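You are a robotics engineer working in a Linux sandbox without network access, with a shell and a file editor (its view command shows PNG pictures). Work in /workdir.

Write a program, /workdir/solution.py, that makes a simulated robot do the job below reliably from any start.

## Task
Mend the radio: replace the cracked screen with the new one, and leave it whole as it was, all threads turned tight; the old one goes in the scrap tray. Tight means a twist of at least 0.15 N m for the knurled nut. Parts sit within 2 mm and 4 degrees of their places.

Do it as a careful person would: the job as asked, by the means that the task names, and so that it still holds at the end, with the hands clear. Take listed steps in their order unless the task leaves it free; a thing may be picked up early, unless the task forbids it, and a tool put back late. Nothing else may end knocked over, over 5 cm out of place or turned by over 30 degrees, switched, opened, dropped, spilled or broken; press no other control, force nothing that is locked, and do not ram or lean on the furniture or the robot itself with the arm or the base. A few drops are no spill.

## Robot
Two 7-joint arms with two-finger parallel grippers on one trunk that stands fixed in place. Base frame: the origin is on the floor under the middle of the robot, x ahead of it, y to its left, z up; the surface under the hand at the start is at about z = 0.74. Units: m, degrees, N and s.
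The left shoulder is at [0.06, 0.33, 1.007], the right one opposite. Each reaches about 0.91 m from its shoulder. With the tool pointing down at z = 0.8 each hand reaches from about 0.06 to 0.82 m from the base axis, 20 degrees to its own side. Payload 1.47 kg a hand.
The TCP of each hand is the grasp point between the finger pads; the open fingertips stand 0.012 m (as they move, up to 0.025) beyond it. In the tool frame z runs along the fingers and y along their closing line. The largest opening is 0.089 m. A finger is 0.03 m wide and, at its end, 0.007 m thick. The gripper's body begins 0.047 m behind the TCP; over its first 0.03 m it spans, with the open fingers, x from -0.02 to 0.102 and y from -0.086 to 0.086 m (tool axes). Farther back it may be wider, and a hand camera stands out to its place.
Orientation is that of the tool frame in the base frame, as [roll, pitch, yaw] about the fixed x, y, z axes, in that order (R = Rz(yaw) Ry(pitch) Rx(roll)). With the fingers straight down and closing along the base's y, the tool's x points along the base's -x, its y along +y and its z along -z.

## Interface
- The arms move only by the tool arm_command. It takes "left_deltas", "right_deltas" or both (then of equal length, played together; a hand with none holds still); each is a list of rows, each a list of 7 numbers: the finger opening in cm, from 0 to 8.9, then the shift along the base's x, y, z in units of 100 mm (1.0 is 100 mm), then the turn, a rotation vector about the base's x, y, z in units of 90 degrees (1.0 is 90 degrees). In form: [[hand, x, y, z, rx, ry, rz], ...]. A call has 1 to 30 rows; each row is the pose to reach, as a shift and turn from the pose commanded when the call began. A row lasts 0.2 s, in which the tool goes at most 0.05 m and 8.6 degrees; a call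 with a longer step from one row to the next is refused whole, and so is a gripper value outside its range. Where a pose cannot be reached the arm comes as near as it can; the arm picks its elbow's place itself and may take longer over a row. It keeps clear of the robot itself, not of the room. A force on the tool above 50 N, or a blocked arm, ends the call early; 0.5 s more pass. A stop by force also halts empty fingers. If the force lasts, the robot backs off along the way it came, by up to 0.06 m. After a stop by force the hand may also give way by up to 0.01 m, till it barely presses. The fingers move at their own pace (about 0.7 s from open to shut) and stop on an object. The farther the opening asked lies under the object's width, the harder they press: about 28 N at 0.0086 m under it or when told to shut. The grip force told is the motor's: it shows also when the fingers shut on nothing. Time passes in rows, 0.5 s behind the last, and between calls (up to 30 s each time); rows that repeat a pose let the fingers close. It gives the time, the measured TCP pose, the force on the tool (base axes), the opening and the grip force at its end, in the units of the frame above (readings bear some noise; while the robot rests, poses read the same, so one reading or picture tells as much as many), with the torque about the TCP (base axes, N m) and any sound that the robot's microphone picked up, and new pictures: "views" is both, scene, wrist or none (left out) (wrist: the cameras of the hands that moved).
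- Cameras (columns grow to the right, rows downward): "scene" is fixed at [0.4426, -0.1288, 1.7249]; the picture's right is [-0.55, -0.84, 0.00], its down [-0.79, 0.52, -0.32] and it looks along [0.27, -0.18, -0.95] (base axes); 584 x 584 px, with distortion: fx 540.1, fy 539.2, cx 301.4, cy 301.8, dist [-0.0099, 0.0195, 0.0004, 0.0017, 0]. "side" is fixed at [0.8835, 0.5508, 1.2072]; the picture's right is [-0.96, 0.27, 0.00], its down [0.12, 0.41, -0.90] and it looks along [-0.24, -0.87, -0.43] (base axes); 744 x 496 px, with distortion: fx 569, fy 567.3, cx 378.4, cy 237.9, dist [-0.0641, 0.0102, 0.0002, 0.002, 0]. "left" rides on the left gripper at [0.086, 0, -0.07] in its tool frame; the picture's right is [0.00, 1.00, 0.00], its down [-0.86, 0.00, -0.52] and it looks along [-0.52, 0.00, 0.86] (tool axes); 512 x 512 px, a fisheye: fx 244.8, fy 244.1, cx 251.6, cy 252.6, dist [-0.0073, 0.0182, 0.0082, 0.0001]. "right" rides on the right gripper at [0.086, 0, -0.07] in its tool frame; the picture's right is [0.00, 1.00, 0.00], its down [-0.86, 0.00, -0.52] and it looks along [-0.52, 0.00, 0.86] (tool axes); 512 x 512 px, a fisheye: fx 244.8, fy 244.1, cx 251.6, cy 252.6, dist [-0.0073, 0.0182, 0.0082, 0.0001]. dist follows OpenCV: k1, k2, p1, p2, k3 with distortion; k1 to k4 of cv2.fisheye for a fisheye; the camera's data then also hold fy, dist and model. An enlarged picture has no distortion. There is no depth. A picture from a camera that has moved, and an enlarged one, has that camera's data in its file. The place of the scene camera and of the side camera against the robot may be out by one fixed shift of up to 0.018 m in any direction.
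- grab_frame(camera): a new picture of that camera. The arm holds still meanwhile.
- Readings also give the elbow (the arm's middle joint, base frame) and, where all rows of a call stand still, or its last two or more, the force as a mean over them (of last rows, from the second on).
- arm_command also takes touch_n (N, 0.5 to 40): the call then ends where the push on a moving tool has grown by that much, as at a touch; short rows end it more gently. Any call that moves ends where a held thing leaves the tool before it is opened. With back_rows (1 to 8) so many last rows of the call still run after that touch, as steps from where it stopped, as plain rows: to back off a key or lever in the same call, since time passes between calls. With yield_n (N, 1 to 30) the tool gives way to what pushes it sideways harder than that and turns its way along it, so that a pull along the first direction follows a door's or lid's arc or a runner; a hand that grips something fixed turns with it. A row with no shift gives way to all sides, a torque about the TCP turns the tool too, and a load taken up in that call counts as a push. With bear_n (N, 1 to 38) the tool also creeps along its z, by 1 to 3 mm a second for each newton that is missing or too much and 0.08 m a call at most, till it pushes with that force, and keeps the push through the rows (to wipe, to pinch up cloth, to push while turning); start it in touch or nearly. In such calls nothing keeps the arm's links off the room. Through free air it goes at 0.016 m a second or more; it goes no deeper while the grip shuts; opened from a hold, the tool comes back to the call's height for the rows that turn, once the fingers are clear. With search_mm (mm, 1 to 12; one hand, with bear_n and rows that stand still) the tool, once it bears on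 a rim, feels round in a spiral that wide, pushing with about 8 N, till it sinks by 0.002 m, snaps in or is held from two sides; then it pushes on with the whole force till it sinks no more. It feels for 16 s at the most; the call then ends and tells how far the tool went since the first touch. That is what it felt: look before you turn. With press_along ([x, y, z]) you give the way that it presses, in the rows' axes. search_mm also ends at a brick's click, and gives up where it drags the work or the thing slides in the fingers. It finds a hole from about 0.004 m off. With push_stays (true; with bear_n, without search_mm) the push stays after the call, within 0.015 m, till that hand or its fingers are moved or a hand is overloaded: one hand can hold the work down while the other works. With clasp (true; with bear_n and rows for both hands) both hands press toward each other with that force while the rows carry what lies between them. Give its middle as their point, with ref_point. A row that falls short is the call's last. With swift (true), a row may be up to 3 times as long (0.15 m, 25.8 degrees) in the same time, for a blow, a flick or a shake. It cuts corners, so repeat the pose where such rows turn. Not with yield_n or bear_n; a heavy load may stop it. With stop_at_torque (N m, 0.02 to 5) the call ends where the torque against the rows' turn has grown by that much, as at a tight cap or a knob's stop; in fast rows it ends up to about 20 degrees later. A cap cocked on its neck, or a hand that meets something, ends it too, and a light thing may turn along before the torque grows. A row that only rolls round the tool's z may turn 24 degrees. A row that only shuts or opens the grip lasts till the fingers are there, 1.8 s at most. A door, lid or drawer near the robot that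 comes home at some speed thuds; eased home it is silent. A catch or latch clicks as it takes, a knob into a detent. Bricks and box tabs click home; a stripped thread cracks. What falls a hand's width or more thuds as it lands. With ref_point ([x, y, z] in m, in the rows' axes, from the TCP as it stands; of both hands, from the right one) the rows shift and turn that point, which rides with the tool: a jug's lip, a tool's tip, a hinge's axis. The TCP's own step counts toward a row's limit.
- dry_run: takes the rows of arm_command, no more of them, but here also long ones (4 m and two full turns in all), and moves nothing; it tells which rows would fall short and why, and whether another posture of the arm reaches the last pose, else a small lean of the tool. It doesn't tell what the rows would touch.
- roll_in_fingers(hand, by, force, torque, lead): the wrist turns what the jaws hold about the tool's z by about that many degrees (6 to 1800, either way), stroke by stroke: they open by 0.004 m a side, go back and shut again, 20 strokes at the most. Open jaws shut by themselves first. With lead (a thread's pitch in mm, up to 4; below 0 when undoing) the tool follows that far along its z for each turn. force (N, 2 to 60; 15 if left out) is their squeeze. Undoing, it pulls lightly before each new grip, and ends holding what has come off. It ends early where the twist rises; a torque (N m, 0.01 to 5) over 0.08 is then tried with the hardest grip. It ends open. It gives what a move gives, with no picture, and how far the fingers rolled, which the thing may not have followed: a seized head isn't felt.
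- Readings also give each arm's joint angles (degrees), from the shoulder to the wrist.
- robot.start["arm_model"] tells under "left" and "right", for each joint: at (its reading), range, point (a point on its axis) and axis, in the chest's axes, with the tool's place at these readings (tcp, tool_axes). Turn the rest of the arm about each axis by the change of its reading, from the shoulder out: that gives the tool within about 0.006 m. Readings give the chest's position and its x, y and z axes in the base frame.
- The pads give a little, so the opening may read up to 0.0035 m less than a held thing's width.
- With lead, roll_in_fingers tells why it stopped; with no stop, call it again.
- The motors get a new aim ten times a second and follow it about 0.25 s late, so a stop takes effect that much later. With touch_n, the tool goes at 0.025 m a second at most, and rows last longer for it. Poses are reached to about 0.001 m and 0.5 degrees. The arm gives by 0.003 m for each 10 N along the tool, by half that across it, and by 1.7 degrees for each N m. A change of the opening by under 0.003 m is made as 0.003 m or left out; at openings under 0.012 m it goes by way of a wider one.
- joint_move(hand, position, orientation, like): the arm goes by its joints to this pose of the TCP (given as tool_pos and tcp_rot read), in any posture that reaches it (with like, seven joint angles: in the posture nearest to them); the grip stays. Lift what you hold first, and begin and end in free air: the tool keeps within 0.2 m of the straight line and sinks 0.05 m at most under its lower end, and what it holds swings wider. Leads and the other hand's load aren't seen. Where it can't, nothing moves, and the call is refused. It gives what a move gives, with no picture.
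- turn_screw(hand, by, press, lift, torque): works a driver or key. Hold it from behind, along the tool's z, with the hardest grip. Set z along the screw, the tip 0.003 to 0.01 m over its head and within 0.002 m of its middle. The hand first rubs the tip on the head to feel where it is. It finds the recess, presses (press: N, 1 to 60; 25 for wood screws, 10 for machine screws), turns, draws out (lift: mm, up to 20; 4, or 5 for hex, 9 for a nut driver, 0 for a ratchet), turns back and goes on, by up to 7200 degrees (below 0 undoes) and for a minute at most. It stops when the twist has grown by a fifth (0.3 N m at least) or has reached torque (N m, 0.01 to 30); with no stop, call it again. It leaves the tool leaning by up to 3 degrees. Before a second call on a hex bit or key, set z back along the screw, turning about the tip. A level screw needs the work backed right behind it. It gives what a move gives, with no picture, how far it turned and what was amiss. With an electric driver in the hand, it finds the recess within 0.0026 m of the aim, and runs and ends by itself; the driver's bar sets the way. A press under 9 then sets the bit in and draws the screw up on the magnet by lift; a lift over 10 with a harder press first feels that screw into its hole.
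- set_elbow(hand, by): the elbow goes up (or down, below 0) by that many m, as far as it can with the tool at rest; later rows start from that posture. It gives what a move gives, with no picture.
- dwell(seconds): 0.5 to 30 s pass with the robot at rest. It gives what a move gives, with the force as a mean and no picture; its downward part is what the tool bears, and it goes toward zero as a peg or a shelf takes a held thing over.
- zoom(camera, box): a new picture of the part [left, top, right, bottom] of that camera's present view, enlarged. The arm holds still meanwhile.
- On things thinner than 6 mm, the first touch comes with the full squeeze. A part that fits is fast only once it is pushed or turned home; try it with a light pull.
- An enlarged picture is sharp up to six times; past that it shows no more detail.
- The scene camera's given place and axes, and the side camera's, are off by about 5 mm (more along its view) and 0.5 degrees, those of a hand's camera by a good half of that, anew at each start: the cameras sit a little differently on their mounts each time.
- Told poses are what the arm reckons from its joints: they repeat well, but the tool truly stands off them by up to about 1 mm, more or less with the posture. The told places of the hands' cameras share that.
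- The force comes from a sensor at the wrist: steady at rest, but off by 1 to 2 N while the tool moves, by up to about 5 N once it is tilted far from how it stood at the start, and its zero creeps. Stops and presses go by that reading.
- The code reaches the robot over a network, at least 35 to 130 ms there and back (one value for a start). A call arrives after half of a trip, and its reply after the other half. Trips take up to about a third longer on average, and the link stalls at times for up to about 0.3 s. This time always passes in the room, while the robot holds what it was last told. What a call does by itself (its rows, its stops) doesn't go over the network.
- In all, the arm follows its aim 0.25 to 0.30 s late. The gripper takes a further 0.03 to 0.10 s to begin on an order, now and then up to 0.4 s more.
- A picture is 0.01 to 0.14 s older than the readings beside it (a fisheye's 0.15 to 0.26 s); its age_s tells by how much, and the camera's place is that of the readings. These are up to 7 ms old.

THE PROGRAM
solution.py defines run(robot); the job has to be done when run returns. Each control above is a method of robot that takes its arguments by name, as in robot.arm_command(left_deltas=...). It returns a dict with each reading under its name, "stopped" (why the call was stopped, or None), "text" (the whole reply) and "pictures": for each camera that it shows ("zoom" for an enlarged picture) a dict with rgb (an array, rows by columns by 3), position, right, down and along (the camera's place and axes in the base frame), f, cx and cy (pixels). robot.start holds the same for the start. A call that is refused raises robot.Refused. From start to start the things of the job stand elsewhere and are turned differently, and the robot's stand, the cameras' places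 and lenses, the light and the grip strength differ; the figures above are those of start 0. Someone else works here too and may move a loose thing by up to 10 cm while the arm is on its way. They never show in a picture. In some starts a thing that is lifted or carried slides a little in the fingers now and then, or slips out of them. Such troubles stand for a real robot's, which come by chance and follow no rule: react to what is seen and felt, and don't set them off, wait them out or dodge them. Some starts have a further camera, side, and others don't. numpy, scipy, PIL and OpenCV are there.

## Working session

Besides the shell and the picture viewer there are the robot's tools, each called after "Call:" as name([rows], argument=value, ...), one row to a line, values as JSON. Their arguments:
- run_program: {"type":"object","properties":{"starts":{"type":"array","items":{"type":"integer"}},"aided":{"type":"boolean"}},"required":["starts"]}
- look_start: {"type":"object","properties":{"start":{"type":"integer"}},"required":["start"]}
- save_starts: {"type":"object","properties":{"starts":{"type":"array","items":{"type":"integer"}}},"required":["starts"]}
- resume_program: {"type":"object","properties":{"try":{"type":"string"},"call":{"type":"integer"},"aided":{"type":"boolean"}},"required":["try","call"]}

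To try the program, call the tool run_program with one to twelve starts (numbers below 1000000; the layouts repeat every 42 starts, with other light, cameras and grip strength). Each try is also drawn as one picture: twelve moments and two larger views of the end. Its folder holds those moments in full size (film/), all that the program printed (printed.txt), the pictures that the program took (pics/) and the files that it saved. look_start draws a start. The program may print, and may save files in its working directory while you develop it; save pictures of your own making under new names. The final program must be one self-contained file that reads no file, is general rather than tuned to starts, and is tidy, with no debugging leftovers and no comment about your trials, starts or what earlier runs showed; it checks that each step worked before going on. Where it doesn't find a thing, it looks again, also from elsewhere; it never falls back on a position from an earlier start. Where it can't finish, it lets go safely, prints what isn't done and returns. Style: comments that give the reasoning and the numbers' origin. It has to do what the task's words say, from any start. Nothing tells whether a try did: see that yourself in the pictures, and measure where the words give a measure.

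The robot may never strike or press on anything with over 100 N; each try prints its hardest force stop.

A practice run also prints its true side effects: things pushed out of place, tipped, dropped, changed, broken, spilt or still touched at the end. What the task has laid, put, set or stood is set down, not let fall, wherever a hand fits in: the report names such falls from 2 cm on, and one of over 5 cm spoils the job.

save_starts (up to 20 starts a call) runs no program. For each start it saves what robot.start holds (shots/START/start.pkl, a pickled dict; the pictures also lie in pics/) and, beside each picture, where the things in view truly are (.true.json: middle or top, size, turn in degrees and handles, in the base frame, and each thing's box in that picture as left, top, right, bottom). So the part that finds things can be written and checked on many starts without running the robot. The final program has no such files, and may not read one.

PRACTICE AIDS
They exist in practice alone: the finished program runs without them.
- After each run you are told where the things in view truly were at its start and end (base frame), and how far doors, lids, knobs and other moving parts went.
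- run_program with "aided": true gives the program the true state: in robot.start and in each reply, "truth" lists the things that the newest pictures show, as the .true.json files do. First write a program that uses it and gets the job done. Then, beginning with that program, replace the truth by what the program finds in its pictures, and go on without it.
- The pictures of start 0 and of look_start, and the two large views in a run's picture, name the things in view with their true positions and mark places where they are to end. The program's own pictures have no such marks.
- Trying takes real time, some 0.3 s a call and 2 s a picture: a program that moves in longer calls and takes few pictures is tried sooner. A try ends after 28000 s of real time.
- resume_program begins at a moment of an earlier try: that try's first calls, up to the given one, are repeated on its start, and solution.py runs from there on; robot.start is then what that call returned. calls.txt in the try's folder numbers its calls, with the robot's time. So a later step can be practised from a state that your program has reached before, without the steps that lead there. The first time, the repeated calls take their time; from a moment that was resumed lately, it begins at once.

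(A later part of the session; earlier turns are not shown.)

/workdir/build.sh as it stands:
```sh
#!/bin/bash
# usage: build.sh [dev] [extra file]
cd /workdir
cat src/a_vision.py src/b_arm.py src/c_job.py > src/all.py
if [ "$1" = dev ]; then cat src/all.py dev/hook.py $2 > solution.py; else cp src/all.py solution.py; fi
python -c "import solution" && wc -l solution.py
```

```bash
cd /workdir && cat src/b_arm.py
```

```text
# ---------------------------------------------------------------- one arm

class Trouble(Exception):
    """A step went wrong; a fresh look and another try may mend it."""


# From the robot's description: the camera in the tool's axes, and how far the fingertips stand beyond the TCP at
# the openings used here.
CAMERA = pose(0.086, 0, -0.07, 90, 0, -31.2)
TIP = 0.024
CLEAR = TABLE + BODY.size[2] + 0.01  # fingertips and parts travel 1 cm over the sticks, the highest things about
ROOM = 17 * MM  # the fingers open by that much more than a thing's width: enough for a rough pose, and yet slim
HIGH = 0.97  # the TCP's height for wide pictures and for swinging the elbow round


def hand(x, y, z, yaw, tilt=0.0):
    """The tool pointing down, camera toward `yaw`, with the fingertips swung that way by `tilt`."""
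    return pose(x, y, z, yaw, -tilt, 180)


def hand_boxes(tool, opening):
    """Boxes (pose, low corner, high corner) round the gripper's body, and round each finger's pad and linkage."""
    gap = opening / 2 - MM
    boxes = [(tool, np.array([-0.04, -0.086, -0.15]), np.array([0.04, 0.086, -0.047]))]
    for T in (tool, tool @ pose(yaw=180)):
        boxes += [(T, np.array([-0.017, gap, -0.03]), np.array([0.017, gap + 0.015, 0.026])),
                  (T, np.array([-0.02, gap, -0.07]), np.array([0.02, gap + 0.041, -0.008]))]
    return boxes


class Arm:
    """An arm with its camera. `aim` is the commanded pose; a held `part` lies at `held` in the tool's axes."""

    def __init__(self, robot, readings, side):
        self.robot, self.readings, self.side = robot, readings, side
        self.sense = 1 if side == 'left' else -1  # the arms are mirror images
        self.shoulder = pose(0.06, 0.33 * self.sense, 1.007)
        self.aim, self.opening = self.tool, min(self.read('grip_width'), 0.089)
        self.part = self.held = self.width = self.idle_force = self.idle_twist = None
        self.mount = np.eye(4)
        self.first_view = View(robot.start['pictures'][side], self.camera, None, hand_boxes(self.tool, self.opening))

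    def read(self, name):
        return self.readings[f'{self.side}_{name}']

    @property
    def tool(self):
        return pose(*self.read('tool_pos'), *self.read('tcp_rot')[::-1])

    @property
    def camera(self):
        return self.tool @ CAMERA @ self.mount

    @property
    def wrist(self):
        """The last joint, which goes to 175 degrees either way. At 0 the camera points away from the shoulder."""
        return self.read('joint angles')[6]

    # ------------------------------------------------------------ where it can go

    def outward(self, T):
        """The direction from the shoulder to T."""
        x, y = (T - self.shoulder)[:2, 3]
        return np.degrees(np.arctan2(y, x))

    def reaches(self, T):
        """Whether the tool gets to T with the elbow and the last joint short of their ends, and clear of the chest.

        By the arm's model the wrist's middle lies 0.247 m behind the TCP and 0.076 m off the tool's axis, and at
        most 0.65 m from the shoulder. The arm keeps it some 0.2 m ahead of the chest's middle."""
        wrist = apply(T, [0, 0, -0.247])
        arm = self.shoulder[:3, 3] - wrist
        axial = arm @ T[:3, 2]
        stretch = np.hypot(axial, np.sqrt(max(arm @ arm - axial ** 2, 0)) - 0.076)
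        return (stretch < 0.635 and abs(wrap(yaw_of(T) - self.outward(T))) < 150
                and wrist[0] > 0.21 and self.sense * T[1, 3] > -0.25)

    def above(self, T, held=None):
        """T, raised if need be till the fingertips (4 mm lower when tilted) and the held part pass over the radio."""
        held = self.held if held is None else held
        lowest = T[2, 3] - TIP - 4 * MM
        if held is not None:
            lowest = min(lowest, (T @ held)[2, 3])
        return moved(T, UP * max(CLEAR - lowest, 0))

    def serves(self, grasp, T):
        """Whether it can pick up or set down a part at T with this grasp."""
        return self.reaches(T @ grasp) and self.reaches(self.above(T @ grasp, inv(grasp)))

    def vantage(self, T):
        """A pose that looks toward T from high up.

        It stays short of the instruction sheet, which leans behind the things, and of the wall beside the table."""
        away, outward = norm((T - self.shoulder)[:2, 3]), self.outward(T)
        out = min(away, 0.55)
        x, y, _ = apply(self.shoulder @ pose(yaw=outward), [out, 0, 0])
        return hand(x, np.clip(y, -0.55, 0.55), HIGH, outward, np.degrees(np.arctan2(away - out, HIGH - TABLE)))

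    def viewpoint(self, shape, T):
        """A near pose that shows the shape whole and clear of the fingers, tilted only as the reach asks, or None."""
        back, height = (0.015, 0.14) if shape.large else (0.04, 0.09)
        for tilt in range(0, 61, 5):
            P = hand(*T[:2, 3], T[2, 3] + shape.top, self.outward(T), tilt) @ pose(-back, 0, -height)
            P = P @ pose(z=(P - self.above(P))[2, 3] / np.cos(np.radians(tilt)))
            if self.reaches(P):
                return P
        return None

    # ------------------------------------------------------------ moving

    def note(self, reply):
        """Takes in a reply. The pads give by 3.5 mm at most, so fingers that are shut further hold nothing."""
        self.readings.update(reply)
        stopped = reply['stopped'] or ''
        if self.part and ('left the tool' in stopped or self.read('grip_width') < self.width - 4 * MM):
            part, self.part = self.part, None
            part.pose, part.lost, self.held, self.aim = self.tool @ self.held, True, None, self.tool
            raise Trouble(f'the {part.name} slipped out of the fingers')
        return stopped

    def send(self, steps, **options):
        """Plays (shift, turn) steps from the commanded pose and keeps track of it. Returns why it stopped early."""
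        rows = [np.r_[100 * self.opening, 10 * shift, turn / 90].tolist() for shift, turn in steps]
        stopped = self.note(self.robot.arm_command(**{f'{self.side}_deltas': rows}, **options))
        shift, turn = steps[-1]
        if "row's line" in stopped and shift.any():  # after a touch the aim stays on the line, as far as the tool got
            self.aim = moved(self.aim, shift * ((self.tool - self.aim)[:3, 3] @ shift) / (shift @ shift))
        elif stopped or 'bear_n' in options:
            self.aim = self.tool
        else:
            self.aim = moved(self.aim, shift, turn)
        return stopped

    def move(self, T, step=0.04, rest=0, spin=0.0, **options):
        """Goes straight to T, turning by `spin` about the vertical on the way, and rests there for some rows.

        A row may turn by 8.6 degrees, and 22 rows of 8 keep a call's rotation vectors under half a turn."""
        start = self.aim
        shift, turn = (T - start)[:3, 3], rotvec(start, moved(T, STILL, -spin * UP))
        count = int(max(norm(shift) / step, (abs(spin) + norm(turn)) / 8)) + 1
        shares = np.r_[np.arange(1, count + 1) / count, np.ones(rest)]
        path = [moved(moved(start, shift * s, turn * s), STILL, spin * s * UP) for s in shares]
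        for first in range(0, len(path), 22):
            steps = [((P - self.aim)[:3, 3], rotvec(self.aim, P)) for P in path[first:first + 22]]
            stopped = self.send(steps, **options)
            if stopped:
                return stopped
        return ''

    def rise(self, height, **options):
        return self.move(moved(self.aim, UP * height), **options)

    def travel(self, T):
        """Goes to T, spinning whichever way round the last joint allows. Returns whether it got there."""
        spin = wrap(yaw_of(T) - yaw_of(self.aim))
        wrist = self.wrist + self.sense * (spin - self.outward(T) + self.outward(self.aim))
        if abs(wrist) > 180:
            spin -= self.sense * np.sign(wrist) * 360
        if self.move(T, step=0.025 if self.part else 0.04, rest=3, spin=spin):
            raise Trouble(f'the {self.side} arm met something on its way')
        # Poses are reached to about 1 mm and 0.5 degrees. Such a miss is mostly scatter, so only a third of it is
        # taken into the aim; a larger one means that the arm fell short.
        there = distance(T, self.tool) < 2 * MM and angle(T, self.tool) < 1.5
        self.aim = moved(T, 0.3 * (self.tool - T)[:3, 3], 0.3 * rotvec(T, self.tool)) if there else self.tool
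        return there

    def twisted(self):
        """Near the shoulder the upper arm stands upright, and the arm may leave there with its elbow swung aside."""
        _, leaning, rolled, *_ = self.read('joint angles')
        return abs(leaning) > 30 and abs(rolled) > 80

    def untwist(self):
        """Brings the elbow back on top by a move of the joints, high over the table since the tool may sag in it."""
        position = [0.5, 0.3 * self.sense, HIGH]
        self.travel(hand(*position, 0))
        with suppress(self.robot.Refused):  # then the arm goes on as it is
            self.note(self.robot.joint_move(hand=self.side, position=position, orientation=[180, 0, 0],
                                            like=[0, 0, 0, 115, 0, 65, 0]))
        self.aim = self.tool

    def go(self, T):
        """Gets clear of the things on the table, travels to T and settles there."""
        clear = self.above(self.aim)
        if clear[2, 3] > self.aim[2, 3] + 3 * MM:
            self.move(clear, step=0.015)
        at_leisure = not self.part and distance(self.aim, T) > 0.05 and T[2, 3] <= HIGH
        if (self.travel(T) or self.travel(T)) and not (at_leisure and self.twisted()):
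            return
        self.untwist()
        if not (self.travel(T) or self.travel(T)):
            raise Trouble(f'the {self.side} arm did not get where it was sent')

    def lower(self, T, force, step):
        """Goes down to T. Returns False if it meets something: twice at one height, as the moving sensor is noisy."""
        height = np.inf
        while self.move(T, step=step, touch_n=force):
            if self.tool[2, 3] > height - 1.5 * MM:
                return False
            height = self.tool[2, 3]
        return True

    def feel_down(self, T, start, force):
        """Lowers a held part briskly till `start` over T, then gently till it touches or is 8 mm under T."""
        if self.lower(moved(T, start * UP), 4, 5 * MM):
            self.lower(moved(T, -8 * MM * UP), force, 2 * MM)

    def rub(self):
        """Eases a push by 2 mm, and rubs twice round a circle of 1.5 mm while turning to and fro by 0.6 degrees."""
        steps = [(np.array([1.5 * np.cos(t), 1.5 * np.sin(t), 2]) * MM, 0.6 * np.sin(t / 2) * UP)
                 for t in np.linspace(0, 4 * np.pi, 24)]
        self.send(steps + [(STILL, STILL)] * 3)

    def roll(self, degrees, per_row=23.9, **options):
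        """Turns about the tool's axis, anticlockwise as seen from above; such a row may turn by 24 degrees."""
        count, axis = int(abs(degrees) / per_row) + 1, -self.aim[:3, 2]
        return self.send([(STILL, axis * degrees * (i + 1) / count) for i in range(count)], **options)

    def wind(self, wrist):
        """Rolls till the last joint is at about this angle; the other joints take on some 8 % of a roll."""
        self.roll(self.sense * (wrist - self.wrist) / 0.92)

    # ------------------------------------------------------------ the fingers

    def set_fingers(self, opening):
        self.opening = opening
        self.send([(STILL, STILL)])

    def open_for(self, width):
        """Has the fingers open, with the next move, for something that wide."""
        self.width, self.opening = width, width + ROOM

    def open(self):
        self.set_fingers(self.width + ROOM)

    def shut_on(self, part):
        """Shuts the fingers, noting the sensor's zero first, since it creeps."""
        self.idle_force, self.idle_twist = self.read('ft_force')[2], self.read('moment')[2]
        self.set_fingers(0.0)
        if not -3.5 * MM < self.read('grip_width') - self.width < 2 * MM:  # any wider, and they hold more than it
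            self.open()
            raise Trouble(f'the fingers did not shut on the {part.name}')

    def hold(self, part):
        """Lifts the part that the fingers are shut on, slowly, so that it comes off its studs or out of its well."""
        self.part, self.held, part.fitted = part, inv(self.tool) @ part.pose, False
        self.move(self.above(self.aim), step=8 * MM)

    def let_go(self):
        part, self.part = self.part, None
        part.pose, self.held = self.tool @ self.held, None
        self.open()

    def tug(self):
        """Pulls on a nut, by 3 mm and by 3 more. Returns whether it is fast: a free one weighs under 0.5 N."""
        start = self.aim
        for _ in range(2):
            self.rise(3 * MM, rest=2)
            if self.read('ft_force')[2] < self.idle_force - 1.7:
                self.move(start)
                return True
        return False

    # ------------------------------------------------------------ the camera

    def view(self, shape=None, T=None, margin=15 * MM, past_part=True):
        """A picture from the hand's camera, enlarged round the shape at T if one is given."""
        blockers, first = hand_boxes(self.tool, self.read('grip_width')), self.first_view
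        if self.part and past_part:
            size = self.part.shape.size * [0.5, 0.5, 1] + 2 * MM
            blockers.append((self.tool @ self.held, size * [-1, -1, 0], size))
        if shape is None:
            picture = self.robot.grab_frame(camera=self.side)['pictures'][self.side]
        else:
            # The box keeps off the fisheye's rim, and is at least a sixth of its 512 pixels: more is no sharper.
            rim = np.concatenate([loop.levels + loop.normals * margin for loop in shape.loops], None).reshape(-1, 3)
            pixels = np.clip(View(first.picture, self.camera, first.mat).project(apply(T, rim)), 50, 462)
            middle, half = (pixels.max(0) + pixels.min(0)) / 2, max(np.ptp(pixels, axis=0).max() / 2, 43)
            box = np.clip(np.r_[middle - half, middle + half], 0, 512).astype(int).tolist()
            picture = self.robot.zoom(camera=self.side, box=box)['pictures']['zoom']
        return View(picture, self.camera, first.mat, blockers)
```

```bash
cd /workdir && cat src/c_job.py | head -400
```

```text
# ---------------------------------------------------------------- the things and how they are held

PITCH = 1 * MM
THREAD = 2100  # a nut runs for nearly six turns between its seat and the plain tip of its stud
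STROKE = 300  # of the last joint's 350 degrees
TIGHT = 0.2  # N m: the 0.15 asked for, and a third more for the sensor's error
AREA = (0.6, -0.06), (0.4, 0.56)  # middle and half sizes of the table's part in use; a wall stands 0.7 m to the right


class Thing:
    """`pose` is where it was last seen or put, and `spot` a place on the mat that is kept free for it.

    `mirages` are tumbled shapes and poses in which it seemed to lie, but did not show from a second place."""

    def __init__(self, name, shape):
        self.name, self.upright, self.shape = name, shape, shape
        self.pose = self.spot = None
        self.fitted = self.lost = False
        self.mirages = []

    @property
    def tumbled(self):
        return self.shape is not self.upright

    def shapes(self):
        return [self.upright, *TUMBLED.get(self.upright, [])] if self.lost else [self.shape]

    def heights(self):
        return [TABLE]


class Part(Thing):
    """A part of the radio. All in mm: its `seat` there, how far over that it first meets its guides (`entry`), and
    how far over its underside the fingertips stay (`tips`)."""

    def __init__(self, name, shape, seat, entry, tips, fitted=True):
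        super().__init__(name, shape)
        self.home, self.entry, self.tips, self.fitted = pose(*np.array(seat) * MM), entry * MM, tips * MM, fitted
        self.turned = 0  # how far a nut is undone

    @property
    def seat(self):
        return self.home @ pose(z=PITCH * np.clip(self.turned, 0, THREAD) / 360)

    @property
    def yaws(self):
        """The camera's directions in the grasps that leave room for the fingers in the radio."""
        return (0, 180) if self.shape.period else range(0, 360, 30)

    def heights(self):
        """Where its underside may be. After a fall, that is also on the loose plate, the radio or its sticks."""
        if self.lost:
            return sorted(TABLE + np.r_[np.array([0, 16, 26, 42, 56]) * MM, self.seat[2, 3]])
        return [TABLE + self.fitted * self.seat[2, 3]]

    def grasp(self, yaw, tilt, aside=0.0):
        """The tool's pose in the part's axes; tilted fingers are raised, since one of their corners dips."""
        tips = max(self.tips, self.shape.size[2] - 30 * MM)
        return pose(yaw=yaw) @ hand(aside, 0, tips + 0.01 * np.sin(np.radians(tilt)), 0, tilt) @ pose(z=-TIP)

    def width(self, grasp):
        return norm(grasp[:2, 1] * self.shape.size[:2])


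class Plate(Part):
    """It is taken by its lug, which stands 4 mm off its middle."""
    yaws = 90, -90

    def grasp(self, yaw, tilt, aside=0.0):
        return pose(y=4 * MM) @ super().grasp(yaw, tilt, aside)

    def width(self, grasp):
        return norm(grasp[:2, 1] * (14, 22)) * MM


class Job:
    def __init__(self, robot):
        self.robot, readings = robot, dict(robot.start)
        self.arms = self.right, self.left = Arm(robot, readings, 'right'), Arm(robot, readings, 'left')
        self.parked = set()
        self.body, self.tray = Thing('radio', BODY), Thing('scrap tray', TRAY)
        self.nuts = [Part(f'{side} nut', NUT, (x, -50, 42), 5, 4) for side, x in (('left', -64), ('right', 64))]
        self.plate = Plate('face plate', PLATE, (0, 0, 26), 13, 20)
        self.frame = Part('screen frame', FRAME, (0, -46, 26), 14, 3)
        self.old = Part('cracked screen', SCREEN, (0, -46, 21), 5, 8)
        self.new = Part('new screen', SCREEN, (0, -46, 21), 5, 8, fitted=False)
        self.parts = [self.plate, self.frame, self.old, self.new, *self.nuts]
        self.things = [self.body, self.tray, *self.parts]
        self.ground = grid(*AREA, TABLE, 5 * MM)
        self.mat = np.zeros(self.ground.shape[:2], bool)
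        for view in (View(robot.start['pictures']['scene']), self.right.first_view, self.left.first_view):
            self.note_mat(view)

    # ------------------------------------------------------------ room to work

    def park(self, arm):
        """Takes the hand up and aside, out of the other's way and of the scene camera's view of the things."""
        if arm not in self.parked:
            place = 0.33, 0.45 * arm.sense, 1.05
            arm.go(hand(*place, arm.outward(pose(*place)) + np.clip(arm.sense * arm.wrist, -140, 140)))
            self.parked.add(arm)

    def use(self, arm):
        self.park(self.left if arm is self.right else self.right)
        self.parked.discard(arm)
        return arm

    def note_mat(self, view):
        self.mat |= view.colours(self.ground) == 'mat'
        return view

    def away_from(self, T):
        return norm((self.ground - T[:3, 3])[..., :2], axis=-1)

    def free_spot(self, part, near, usable):
        """The place nearest to `near` with bare mat round it, of those that are usable.

        There must be room for the part and for the open fingers (5.5 cm). It should be 3 cm more, or 14 cm where the
        hand lies down to turn a part over: each cm less counts as 10 cm of way."""
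        mat = cv2.medianBlur(self.mat.astype(np.uint8), 3)
        room = cv2.distanceTransform(np.pad(mat, 1), cv2.DIST_L2, 5)[1:-1, 1:-1] * 5 * MM
        for thing in self.things:
            for T in (None if thing.fitted else thing.pose, thing.spot):
                if thing is not part and T is not None:
                    room = np.minimum(room, self.away_from(T) - thing.shape.radius)
        least = max(part.shape.radius, 0.055)
        want = 0.14 if part.tumbled else least + 0.03
        cost, enough = self.away_from(near) + 10 * np.maximum(want - room, 0), room > least
        for place in self.ground[enough][cost[enough].argsort()]:
            if usable(pose(*place)):
                return pose(*place)
        raise Trouble(f'there is no free place for the {part.name}')

    # ------------------------------------------------------------ finding things

    def twin_at(self, view, thing, shape, T):
        """Whether the line of sight to the shape's top at T passes through the top of the other nut or screen."""
        top = apply(T, shape.top * UP)
        ray = top - view.camera[:3, 3]
        return any(norm(np.cross(apply(other.pose, other.shape.top * UP) - top, ray)) < other.upright.top * norm(ray)
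                   for other in self.parts
                   if other is not thing and other.upright is thing.upright and other.pose is not None)

    def can_lie(self, thing, T):
        """Whether T is on the table, or on or against another thing. That rules out the drawings on the sheet.

        A true fit from afar may be off by up to 15 mm in height and 15 degrees in tilt."""
        height = T[2, 3] - TABLE
        propped = not thing.lost or any(norm((other.pose - T)[:2, 3]) < other.shape.radius + thing.upright.radius
                                        for other in self.things if other is not thing and other.pose is not None)
        return height > -0.015 and (propped or height < 0.015 and lean(T, np.eye(4)) < 15)

    def sight(self, arm, thing, guess, half):
        """Fits the thing within `half` of the guess, in an enlarged picture from where the hand is.

        Returns the share of its edges that were found and its pose, and notes which way up it lies."""
        view, fits = arm.view(thing.shape, guess, half), dict.fromkeys(thing.shapes(), (0.0, guess))

        def consider(shape, support, T):
            mistaken = (self.twin_at(view, thing, shape, T)
                        or any(shape is other and distance(T, P) < 0.01 for other, P in thing.mirages)
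                        or thing is self.new and shape is SCREEN and cracked(view, T))
            if self.can_lie(thing, T) and not mistaken:
                fits[shape] = best_of([fits[shape], (support * shape.trust, T)])

        def try_level(heights):
            for z, shape in product(heights, thing.shapes()):
                consider(shape, *recognise(view, shape, level(guess, z), half))

        try_level(thing.heights()[:1])
        if thing.lost and best_of(fits.values())[0] <= SURE:  # it is not on the mat, and may lean on something
            try_level(thing.heights()[1:])
            if best_of(fits.values())[0] < 0.95:  # the tilt of a small thing is unsure by up to 10 degrees from here
                for shape, T in [(thing.shape, guess), *((shape, T) for shape, (_, T) in fits.items())]:
                    consider(shape, *fit_askew(view, shape, T, 10))
        thing.shape = max(fits, key=lambda shape: fits[shape][0])
        return fits[thing.shape]

    def suggested(self, view, thing, centre, half):
        """Places in a wide picture that have the thing's colour and outline, and that pass a look from afar.

        The hand doesn't go near them before that, as some are drawings on the instruction sheet, which it could hit."""
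        self.note_mat(view)
        roughs = [(score, rough) for z, shape in product(thing.heights()[::2], thing.shapes())
                  for score, rough in candidates(view, shape, z, centre, half, 4)
                  if score > 0.25 and self.can_lie(thing, rough) and not self.twin_at(view, thing, shape, rough)]
        tried = []
        for _, rough in sorted(roughs, key=lambda found: -found[0]):
            if all(distance(rough, T) > 0.04 for T in tried):
                tried.append(rough)
                self.use(self.right).go(self.right.vantage(rough))
                support, T = self.sight(self.right, thing, rough, 0.04)
                if support > LIKELY:
                    yield T

    def guesses(self, thing):
        """Where the thing may be: where it was, within a good 10 cm of that, and then anywhere on the table."""
        arm = self.right
        if thing.pose is not None:
            last = level(thing.pose, np.median(thing.heights()))
            yield last
            self.use(arm).go(arm.vantage(last))
            yield from self.suggested(arm.view(), thing, last[:2, 3], (0.14, 0.14))
        for each in self.arms:
            self.park(each)
        yield from self.suggested(View(self.robot.grab_frame(camera='scene')['pictures']['scene']), thing, *AREA)
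        for middle in product((0.7, 0.45), (-0.45, -0.1, 0.25)):
            self.use(arm).go(arm.vantage(pose(*middle, TABLE)))
            yield from self.suggested(arm.view(), thing, middle, (0.2, 0.22))

    def look(self, thing, T):
        """Looks closely at where the thing is thought to be. Returns its pose, or None if it isn't there.

        A thing that shows over 1 cm off may be cut by the picture's edge, and is looked at again."""
        for _ in range(3):
            arm = next((arm for arm in self.arms if arm.viewpoint(thing.shape, T) is not None), None)
            if arm is None:
                break
            self.use(arm).go(arm.viewpoint(thing.shape, T))
            guess, (support, T) = T, self.sight(arm, thing, T, 0.03)
            if support < LIKELY / 2:
                break
            if distance(T, guess) < 0.01:
                return T if support > LIKELY + 0.1 * (thing in self.nuts) else None  # a nut has few edges
        return None

    def find(self, thing):
        for guess in self.guesses(thing):
            T = self.look(thing, guess)
            if T is not None:
                thing.pose = T
                return T
        if thing is self.plate and not any(nut.fitted for nut in self.nuts):  # nothing holds it in its seat
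            thing.fitted = False
        thing.lost = thing in self.parts and not thing.fitted  # it may have been knocked over
        thing.mirages.clear()  # one of them may be the thing after all
        raise Trouble(f'the {thing.name} is nowhere to be seen')

    def radio_face(self):
        """What shows of the radio, and where that sits on its body."""
        return (self.plate, self.plate.seat) if self.plate.fitted else (self.body, np.eye(4))

    def place_radio(self, T):
        self.body.pose = T
        for part in self.parts:
            if part.fitted:
                part.pose = T @ part.seat

    def find_radio(self):
        face, seat = self.radio_face()
        self.place_radio(self.find(face) @ inv(seat))

    def locate(self, part):
        if part.fitted:
            self.find_radio()
        else:
            self.find(part)

    def confirm(self, arm, thing):
        """The thing's pose measured once more, from where the hand hovers: someone may have moved it meanwhile.

        The hand and its load shade and hide much of it from there, so less than half of its edges will do."""
        view = arm.view(thing.shape, thing.pose)
        measure = partial(fit_askew, doubt=5) if thing.lost and not thing.tumbled else refit
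        support, T = measure(view, thing.shape, thing.pose)
        if support < 0.45:
            if thing.tumbled:
                thing.mirages.append((thing.shape, thing.pose))
            raise Trouble(f'the {thing.name} is not where it should be')
        return T

    def confirm_radio(self, arm):
        face, seat = self.radio_face()
        self.place_radio(self.confirm(arm, face) @ inv(seat))

    def calibrate(self):
        """Finds the radio, and from four pictures of it the true seat of the right hand's camera."""
        self.find_radio()
        arm, sightings, plate = self.use(self.right), [], level(self.plate.pose, *self.plate.heights())
        outward = arm.outward(plate)
        for turn, back in ((-110, 0), (0, 0.06), (0, 0), (110, 0)):
            places = [moved(hand(*plate[:3, 3], outward + turn), apply(pose(yaw=outward), [-more, 0, 0.15]))
                      for more in back + np.arange(0, 0.2, 0.01)]
            arm.go(next(filter(arm.reaches, places), places[-1]))
            view = arm.view(PLATE, plate)
            _, rough = fit(view, PLATE, plate, UNTILTED, (8, 6, 4))
            support, seen = fit(view, PLATE, rough, (5, 5, 5, 1, 1, 1), NEAR)
            if support < LIKELY:
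                raise Trouble('the radio is not where it should be')
            sightings.append((view.camera, seen))
            self.note_mat(arm.view())
        mount, misfit = camera_seat(sightings, plate[2, 3])
        if misfit > 5:
            raise Trouble('the pictures of the radio disagree')
        arm.mount = mount

    def survey(self):
        """Finds the other things, and keeps the nearest large place for the face plate before the nuts take it."""
        self.find(self.tray)
        self.find(self.new)
        turn = pose(yaw=yaw_of(self.body.pose))
        self.plate.spot = self.free_spot(self.plate, self.body.pose,
                                         lambda T: bool(self.grasps(self.right, self.plate, [T @ turn], 0)))

    # ------------------------------------------------------------ taking and setting down

    @staticmethod
    def grasps(arm, part, places, most_tilt, turns=(0,), asides=(0,)):
        """The grasps with which the arm reaches the part at all these places, the least tilted and turned first."""
        ahead = arm.outward(places[0]) - yaw_of(places[0])
        options = (part.grasp(yaw + turn, tilt, aside * MM)
                   for tilt, aside, turn in product(range(0, most_tilt + 1, 5), asides, turns)
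                   for yaw in sorted(part.yaws, key=lambda yaw: abs(wrap(yaw + turn - ahead))))
        return [grasp for grasp in options if all(arm.serves(grasp, T) for T in places)]

    def clashes(self, part, grasp):
        """How many points of other things the hand would come down on by over 3 mm, or shut on, at a loose part."""
        if part.fitted:
            return 0
        tops = np.concatenate([apply(thing.pose, thing.shape.tops) for thing in self.things
                               if thing is not part and thing.pose is not None])
        tops = tops[norm(tops - part.pose[:3, 3], axis=1) < 0.15]
        walls = np.concatenate([tops - depth * MM * UP for depth in range(3, 60, 8)])  # a tilted hand sweeps them
        walls = walls[walls[:, 2] > TABLE + 8 * MM]
        return sum((abs(apply(inv(T), walls) - (low + high) / 2) < (high - low) / 2).all(1).sum()
                   for room in (0, ROOM) for T, low, high in hand_boxes(part.pose @ grasp, part.width(grasp) + room))

    def pick(self, arm, part, grasp):
        self.use(arm).open_for(part.width(grasp))
        arm.go(arm.above(part.pose @ grasp))

        # Distance is what a camera tells worst, so the part is taken where the line of sight meets its known height.
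        seen = self.confirm(arm, part)
        ray, height = (seen - arm.camera)[:3, 3], max(part.pose[2, 3], TABLE) if part.lost else part.heights()[0]
        part.pose = moved(seen, ray * (height - seen[2, 3]) / ray[2])
        if arm is self.left and not part.lost:  # that camera is not calibrated, so the difference is its own error
            arm.mount = inv(arm.tool @ CAMERA) @ moved(arm.camera, (part.pose - seen)[:3, 3])
        arm.go(arm.above(part.pose @ grasp))
        if not arm.lower(part.pose @ grasp, 5, 5 * MM):
            short = (arm.tool - part.pose @ grasp)[2, 3]
            if not part.lost or short > 12 * MM:
                raise Trouble(f'something is in the way of the fingers at the {part.name}')
            part.pose = moved(part.pose, UP * (short + 2 * MM))  # they met what it fell on: it lies that much higher
            arm.move(part.pose @ grasp)
        arm.shut_on(part)
        arm.hold(part)
        self.measure_hold(arm)

    def pick_anyhow(self, part):
        """Picks the part up with whichever hand and grasp clears the other things best. Returns that arm.

        Beside another thing, it may take the part by its other sides, or 8 mm off the middle of the 30 mm wide pads."""
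        ways = () if part.fitted else ((0, 90), (0, -8, 8))
        options = [(arm, grasp) for most_tilt, arm in product((20, 55), self.arms)
                   for grasp in self.grasps(arm, part, [part.pose], most_tilt, *ways)]
        if not options:
            raise Trouble(f'the {part.name} is out of reach')
        arm, grasp = min(options, key=lambda option: self.clashes(part, option[1]))
        self.pick(arm, part, grasp)
        return arm

    @staticmethod
    def measure_hold(arm):
        """Measures how the part lies in the fingers, since it may have slid. Returns whether that worked."""
        if arm.part.tumbled:  # those outlines are too rough to tell a tilt by
            return False
        shape, expected = arm.part.shape, arm.tool @ arm.held
        doubt = np.degrees(0.8 * MM / shape.radius)  # a fit is good for that much at the corners
        support, T = fit_askew(arm.view(shape, expected, past_part=False), shape, expected, doubt)
        if support > LIKELY:
            arm.held = inv(arm.tool) @ T
        return support > LIKELY

    def set_down(self, arm, T):
        part = arm.part
        arm.go(arm.above(T @ inv(arm.held)))
        sure = self.measure_hold(arm)
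        tool = T @ inv(arm.held)
        arm.go(arm.above(tool))
        arm.feel_down(tool, 12 * MM, 2.5)
        part.spot = None
        if sure and arm.tool[2, 3] > tool[2, 3] + 10 * MM:  # more than it slides, and less than any thing's height
            self.mat[self.away_from(T) < part.shape.radius] = False
            raise Trouble(f'the {part.name} met something on its way down')
        arm.let_go()
        part.pose, part.lost = T, not sure
        arm.move(arm.above(arm.aim), step=0.02)

    def set_aside(self, arm):
        part, grasp = arm.part, inv(arm.held)
        turn = pose(yaw=yaw_of(arm.tool @ arm.held))
        near = arm.tool if part.spot is None else part.spot
        self.set_down(arm, self.free_spot(part, near, lambda T: arm.serves(grasp, T @ turn)) @ turn)

    def relay(self, part, taker, near, wanted=lambda T: True):
        """Lays the part at a wanted place where `taker` gets it with an upright hand, as near to `near` as may be."""
        arm = self.pick_anyhow(part)
        grasp = inv(arm.held)
```

```bash
cd /workdir && sed -n 156,157p runs/054_start127/log.txt; sed -n 144,148p runs/054_start127/calls.txt | cut -c1-400; cat src/c_job.py | sed -n 400,800p
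```

```text
    [ 254.0 #145] r move 11 [  0.   0.   0. -20.  -0.  -0.   0.] {'touch_n': 2.5} -> [ 405.  -540.4  777.8] [-179.9, 0.0, -40.7] F [-0.6, -0.2, 0.2] Mz 0.0 w 0.0241 g 0.1 j -138 -29 109 -24 | stops so far: 1, the hardest at 50 N / stopped in row 4 (right hand): the force on the tool passed its limit at 50 N (the readings are from after the stop); the commanded pose is now the measured one
    [ 254.8 #146] r move 9 [  0.    -0.21   0.57 -17.55  -0.08   0.07   0.2 ] {'touch_n': 2.5} -> [ 404.8 -540.7  778.1] [-179.9, 0.1, -40.7] F [-1.0, -0.3, 0.6] Mz -0.01 w 0.0 g 22.0 j -138 -29 109 -24 | stops so far: 1, the hardest at 50 N / stopped in row 1 (right hand): TOUCH
144 252.7 s arm_command
145 254.0 s arm_command
146 254.8 s arm_command
147 256.0 s arm_command
148 257.8 s arm_command
        grasp = inv(arm.held)

        def lying(T):
            T = T @ pose(yaw=taker.outward(T) - part.yaws[0])
            return min((T, T @ pose(yaw=180)), key=lambda P: abs(wrap(yaw_of(P @ grasp) - arm.outward(P))))

        def usable(T):
            beyond = moved(lying(T), apply(pose(yaw=taker.outward(T)), [5 * MM, 0, 0]))  # it may come to lie there
            return wanted(T) and arm.serves(grasp, lying(T)) and bool(self.grasps(taker, part, [lying(T), beyond], 0))

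        self.set_down(arm, lying(self.free_spot(part, near, usable)))
        self.find(part)

    def turn_over(self, part):
        """Gives a tumbled part a quarter turn, or first lays it where the hand can do that.

        The fingers take it pointing 50 degrees ahead and set it down pointing 35 degrees back: that keeps the wrist
        over the radio's height and the camera 1 cm off the table. The part rocks the last 5 degrees by itself."""
        arm, (length, _, height) = self.right, part.shape.size

        def in_range(T):  # both tilts are reached from here
            return 0.45 < norm((T - arm.shoulder)[:2, 3]) < 0.53 and abs(arm.outward(T)) < 55

        def off_course(yaw):
            return abs(wrap(yaw_of(part.pose) + yaw - arm.outward(part.pose)))

        spot, yaw = self.free_spot(part, part.pose, in_range), min(part.yaws, key=off_course)
        if distance(part.pose, spot) > 0.03 or off_course(yaw) > 20:
            self.relay(part, arm, spot, in_range)
            return
        # The fingers are 30 mm wide. So placed, one corner passes 2 mm over the mat at first, and the other one
        # meets the mat after the turn while the part is within 4 mm of it.
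        grasp = pose(yaw=yaw) @ hand(length / 2 - 4.5 * MM, 0, max(13.5 * MM, height / 2), 0, 50) @ pose(z=-TIP)
        self.pick(arm, part, grasp)
        self.set_down(arm, hand(*spot[:2, 3], TABLE + 8 * MM, arm.outward(spot), -35) @ pose(z=-TIP) @ arm.held)

    def in_tray(self, T):
        """Whether T lies over the tray's floor (124 x 94 mm), with room for half a small part round it."""
        return (abs(apply(inv(self.tray.pose), T[:3, 3])) < [0.052, 0.037, TRAY.size[2] / 2]).all()

    def rescue(self, part):
        """Finds a part that has fallen, and handles it till it shows upright on the mat or on its own stud."""
        if part in self.nuts:  # on its stud it may be fast already, and would take the radio along
            self.find_radio()
        for _ in range(8):  # three quarter turns at most, and the part may have to be laid anew for each
            T = self.find(part)
            if part.tumbled:
                self.turn_over(part)
                continue
            on_mat = T[2, 3] < TABLE + 2.5 * MM and lean(T, np.eye(4)) < 5 and not self.in_tray(T)
            on_stud = part in self.nuts and self.plate.fitted and distance(T, self.body.pose @ part.seat) < 4 * MM
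            if on_mat or on_stud:
                part.fitted, part.lost = on_stud, False
                return
            self.set_aside(self.pick_anyhow(part))
            part.lost = True
        raise Trouble(f'the {part.name} does not come to lie upright')

    def free_hands(self):
        for arm in self.arms:
            if arm.part:
                self.set_aside(arm)
            elif arm.opening == 0:
                arm.open()

    def recover(self):
        """Brings about the state that every step begins from: empty hands, and each part in its seat or on the mat."""
        self.free_hands()
        for part in self.parts:
            if part.lost:
                self.rescue(part)

    # ------------------------------------------------------------ the nuts

    def on_nut(self, nut, yaw):
        return self.body.pose @ nut.seat @ nut.grasp(yaw - yaw_of(self.body.pose), 0)

    def grip_nut(self, nut, wrist):
        """Takes a nut on its stud, with the last joint wound to this angle so that a whole stroke is free."""
        self.find_radio()
        arm = self.use(self.right)
        arm.open_for(NUT.size[0])
        arm.go(arm.above(self.on_nut(nut, arm.outward(nut.pose))))
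        arm.wind(wrist)
        self.confirm_radio(arm)
        tool = self.on_nut(nut, yaw_of(arm.aim))
        arm.go(arm.above(tool))
        if not arm.lower(tool, 5, 5 * MM):
            raise Trouble(f'something is in the way of the fingers at the {nut.name}')
        arm.shut_on(nut)
        return arm

    def regrip(self, arm, nut, degrees):
        """Rolls back for another stroke, and follows the nut along its thread."""
        arm.open()
        arm.roll(degrees)
        arm.move(self.on_nut(nut, yaw_of(arm.aim)))
        arm.shut_on(nut)

    @staticmethod
    def lift_nut(arm, nut):
        nut.turned, nut.pose = THREAD, arm.tool @ inv(nut.grasp(0, 0))
        arm.hold(nut)
        arm.wind(0)

    def unscrew(self, nut):
        """Turns the nut only while it is fast: one that lies free on the thread's end may bind and drag the radio."""
        if not nut.fitted:
            return
        arm = self.grip_nut(nut, 140)
        for stroke in range(2 * THREAD // STROKE):
            if nut.turned >= THREAD and not arm.tug():
                self.lift_nut(arm, nut)
                self.set_aside(arm)
                return
            if stroke:
                self.regrip(arm, nut, -STROKE)
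            arm.roll(STROKE)
            nut.turned += STROKE
        raise Trouble(f'the {nut.name} does not come off')

    def catch_thread(self, arm, nut):
        """The first stroke, under a light push since the shutting fingers lift a loose nut by up to 2 mm."""
        arm.lower(moved(arm.aim, -4 * MM * UP), 3, 2 * MM)
        arm.rise(-MM)
        arm.roll(-STROKE)
        if not arm.tug():
            self.lift_nut(arm, nut)
            raise Trouble(f'the {nut.name} did not catch its thread')
        nut.turned = THREAD - STROKE
        self.regrip(arm, nut, STROKE)

    def screw_on(self, nut):
        """Runs the nut down till the twist rises, then goes on in small steps and reads the twist at rest each time."""
        self.install(self.plate)
        self.install(nut)
        arm = self.grip_nut(nut, -140)
        if nut.turned >= THREAD:
            self.catch_thread(arm, nut)
        room, firm, feel = STROKE, 0, 0
        while firm < 2:
            if nut.turned < -3 * STROKE:
                nut.turned = 0
                raise Trouble(f'the {nut.name} does not come tight')
            if room < 6:
                self.regrip(arm, nut, STROKE - room)
                room = STROKE
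            before = yaw_of(arm.aim)
            if feel:  # a stop comes late and lets the twist off; 8 steps take that up again, or show it was false
                arm.roll(-6)
                twist = arm.read('moment')[2] - arm.idle_twist
                firm += twist >= TIGHT
                feel = 8 if twist > TIGHT / 2 else feel - 1
            elif arm.roll(-room, 23.9 if nut.turned > 3 * STROKE else 12, stop_at_torque=TIGHT):
                feel = 8
            turn = (before - yaw_of(arm.aim) + 20) % 360 - 20
            room, nut.turned = room - turn, nut.turned - turn
        arm.open()
        if nut.turned > 3 * STROKE:  # the thread may catch up to a turn early or late, but no more
            self.unscrew(nut)
            raise Trouble(f'the {nut.name} jammed on its way down')

    # ------------------------------------------------------------ the other parts

    def remove(self, part):
        if part.fitted:
            self.find_radio()
            self.set_aside(self.pick_anyhow(part))

    def bin_place(self, arm, grasp):
        """How the screen is to lie on the tray's floor, 4 mm up, so that the hand points straight out from its arm."""
        return pose(*self.tray.pose[:2, 3], TABLE + 4 * MM, arm.outward(self.tray.pose) - yaw_of(grasp))

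    def bin_grasp(self, arm):
        """A clear grasp that gets the cracked screen into the tray, or None. In the radio there is no room to tilt."""
        screen = self.old
        return next((grasp for grasp in self.grasps(arm, screen, [screen.pose], 0 if screen.fitted else 55)
                     if arm.serves(grasp, self.bin_place(arm, grasp)) and not self.clashes(screen, grasp)), None)

    def scrap(self):
        screen, tray = self.old, self.tray
        self.find(tray)
        self.locate(screen)
        if self.in_tray(screen.pose):
            return
        # The right hand gets 0.72 m out with little tilt; beyond that the nearer arm carries it.
        arm = min(self.arms, key=lambda arm: max(distance(arm.shoulder, tray.pose), 0.72))
        if self.bin_grasp(arm) is None or screen.fitted and arm is self.left:
            self.relay(screen, arm, tray.pose)
        grasp = self.bin_grasp(arm)
        if grasp is None:
            raise Trouble('the scrap tray is out of reach')
        self.pick(arm, screen, grasp)
        arm.go(arm.above(self.bin_place(arm, inv(arm.held)) @ inv(arm.held)))
        tray.pose = self.confirm(arm, tray)
        self.set_down(arm, self.bin_place(arm, inv(arm.held)))
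        if not self.in_tray(self.find(screen)):
            raise Trouble('the cracked screen does not show in the tray')
        screen.lost = False

    def fitting_grasp(self, part):
        """A clear grasp for the right hand and the part's place in the radio's axes, turned least; or None.

        The hand stays upright so as to clear the sticks; only the plate's high lug allows some tilt."""
        places = [part.seat @ pose(yaw=yaw) for yaw in range(0, 360, part.shape.period or 30)]
        places.sort(key=lambda place: angle(self.body.pose @ place, part.pose))
        for place in places:
            for grasp in self.grasps(self.right, part, [part.pose, self.body.pose @ place], 15 * (part is self.plate)):
                if not self.clashes(part, grasp):
                    return grasp, place
        return None

    def install(self, part):
        if part.fitted:
            return
        arm = self.right
        self.find_radio()
        self.find(part)
        if self.fitting_grasp(part) is None:
            self.relay(part, arm, self.body.pose)
        choice = self.fitting_grasp(part)
        if choice is None:
            raise Trouble(f'the hand cannot take the {part.name} to its seat')
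        grasp, place = choice
        self.pick(arm, part, grasp)

        # The seats leave about 0.5 mm of play, which is also the arm's scatter: after a miss, it tries all round.
        for shift in [STILL, *(apply(arm.tool @ pose(yaw=yaw), [MM, 0, 0]) - arm.tool[:3, 3]
                               for yaw in (180, 0, 120, -120, 60, -60))]:
            if self.insert(arm, place, shift):
                break
        else:
            raise Trouble(f'the {part.name} does not go into its seat')
        arm.let_go()

        # Till it has been seen in its seat, it counts as fallen.
        part.pose, part.lost = self.body.pose @ place, True
        arm.move(arm.above(arm.aim), step=0.02)
        seen = self.confirm(arm, part)
        x, y, z = (seen - part.pose)[:3, 3]  # it cannot lie under its seat, so a z below 0 is the camera's error
        if max(np.hypot(x, y), z) > 3 * MM or lean(seen, part.pose) > (10 if part in self.nuts else 4):
            raise Trouble(f'the {part.name} does not sit in its seat')
        part.fitted, part.lost = True, False

    def insert(self, arm, place, shift):
        """Measures the radio and the held part, and lowers that into its place. Returns whether it went home."""
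        part = arm.part
        hover = arm.above(self.body.pose @ place @ inv(arm.held))
        arm.go(hover @ pose(-0.1 * (part is self.plate)))  # the plate would hide the radio
        self.confirm_radio(arm)
        seat = moved(self.body.pose @ place, shift)
        arm.go(arm.above(seat @ inv(arm.held)))
        if not self.measure_hold(arm):
            raise Trouble(f'the {part.name} cannot be made out in the fingers')
        tool = seat @ inv(arm.held)
        arm.go(arm.above(tool))
        arm.feel_down(tool, part.entry + 4 * MM, 3)

        # A chamfer feels like a rim at first, but gives way to a push: 4 mm of the arm's give make about 6 N.
        last, left = np.inf, (arm.tool - tool)[2, 3]
        while 2 * MM < left < min(last - MM, part.entry + 3 * MM):
            arm.move(moved(tool, UP * max(left - 4 * MM, 0)), step=MM, rest=2)
            if part is self.plate and (arm.tool - tool)[2, 3] > left - MM:  # the frame has play: it may catch the rim
                arm.rub()
            last, left = left, (arm.tool - tool)[2, 3]
        if left <= 2 * MM:
            return True
        arm.move(moved(arm.aim, UP * (arm.tool - arm.aim)[2, 3]))
        return part in self.nuts and arm.tug()  # one that has slid down in the fingers is home sooner

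    # ------------------------------------------------------------ the whole job

    def steps(self):
        yield 'find the radio', self.calibrate
        yield 'find the scrap tray and the new screen', self.survey
        for nut in self.nuts:
            yield f'unscrew the {nut.name}', partial(self.unscrew, nut)
        for part in (self.plate, self.frame):
            yield f'take out the {part.name}', partial(self.remove, part)
        yield 'put the cracked screen in the scrap tray', self.scrap
        for part in (self.new, self.frame, self.plate):
            yield f'fit the {part.name}', partial(self.install, part)
        for nut in self.nuts:
            yield f'screw the {nut.name} on tight', partial(self.screw_on, nut)
        yield 'see that the cracked screen still lies in the tray', self.scrap

    def attempt(self, name, *actions):
        """Does the actions in turn, and begins again after trouble, up to 8 times. Returns whether they got done."""
        for _ in range(8):
            try:
                for action in actions:
                    action()
                return True
            except (Trouble, self.robot.Refused) as trouble:
                print(f'{name}: {trouble}')
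        return False

    def withdraw(self, arm):
        """Parks the arm. What it could not set aside, it first lowers onto whatever is under it."""
        if arm.part:
            arm.lower(moved(arm.aim, UP * (TABLE - arm.aim[2, 3])), 3, 2 * MM)
            arm.let_go()
        self.park(arm)


def run(robot):
    job = Job(robot)
    steps = list(job.steps())
    while steps and job.attempt(steps[0][0], job.recover, steps[0][1]):
        print(f'done: {steps.pop(0)[0]}')
    job.attempt('free the hands', job.free_hands)
    for arm in job.arms:
        job.attempt(f'take the {arm.side} hand away', partial(job.withdraw, arm))
    print('not done: ' + '; '.join(name for name, _ in steps) if steps else 'the radio is mended')
```

```bash
cd /workdir && ./build.sh && wc -l solution.py && awk 'length>120{print FILENAME": "FNR}' solution.py; python -m pyflakes solution.py 2>&1 | head; grep -n -i -E "truth|debug|TODO|open\(.*['\"]|pickle|trial|start [0-9]" solution.py | head; (time python dev/mock.py) 2>&1 | tail -12
```

```text
1438 solution.py
1438 solution.py
python3.13: No module named pyflakes
34 OK t 685 tilt 0 {'left', 'right'} [] ['the radio is mended']
35 OK t 641 tilt 0 {'right'} [] ['the radio is mended']
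36 OK t 704 tilt 5 {'left', 'right'} [] ['the radio is mended']
37 OK t 683 tilt 40 {'left', 'right'} [] ['the radio is mended']
38 OK t 665 tilt 5 {'right'} [] ['the radio is mended']
39 OK t 637 tilt 0 {'right'} [] ['the radio is mended']
40 OK t 643 tilt 0 {'right'} [] ['the radio is mended']
41 OK t 648 tilt 0 {'right'} [] ['the radio is mended']

real	0m44.029s
user	0m43.677s
sys	0m0.375s
```

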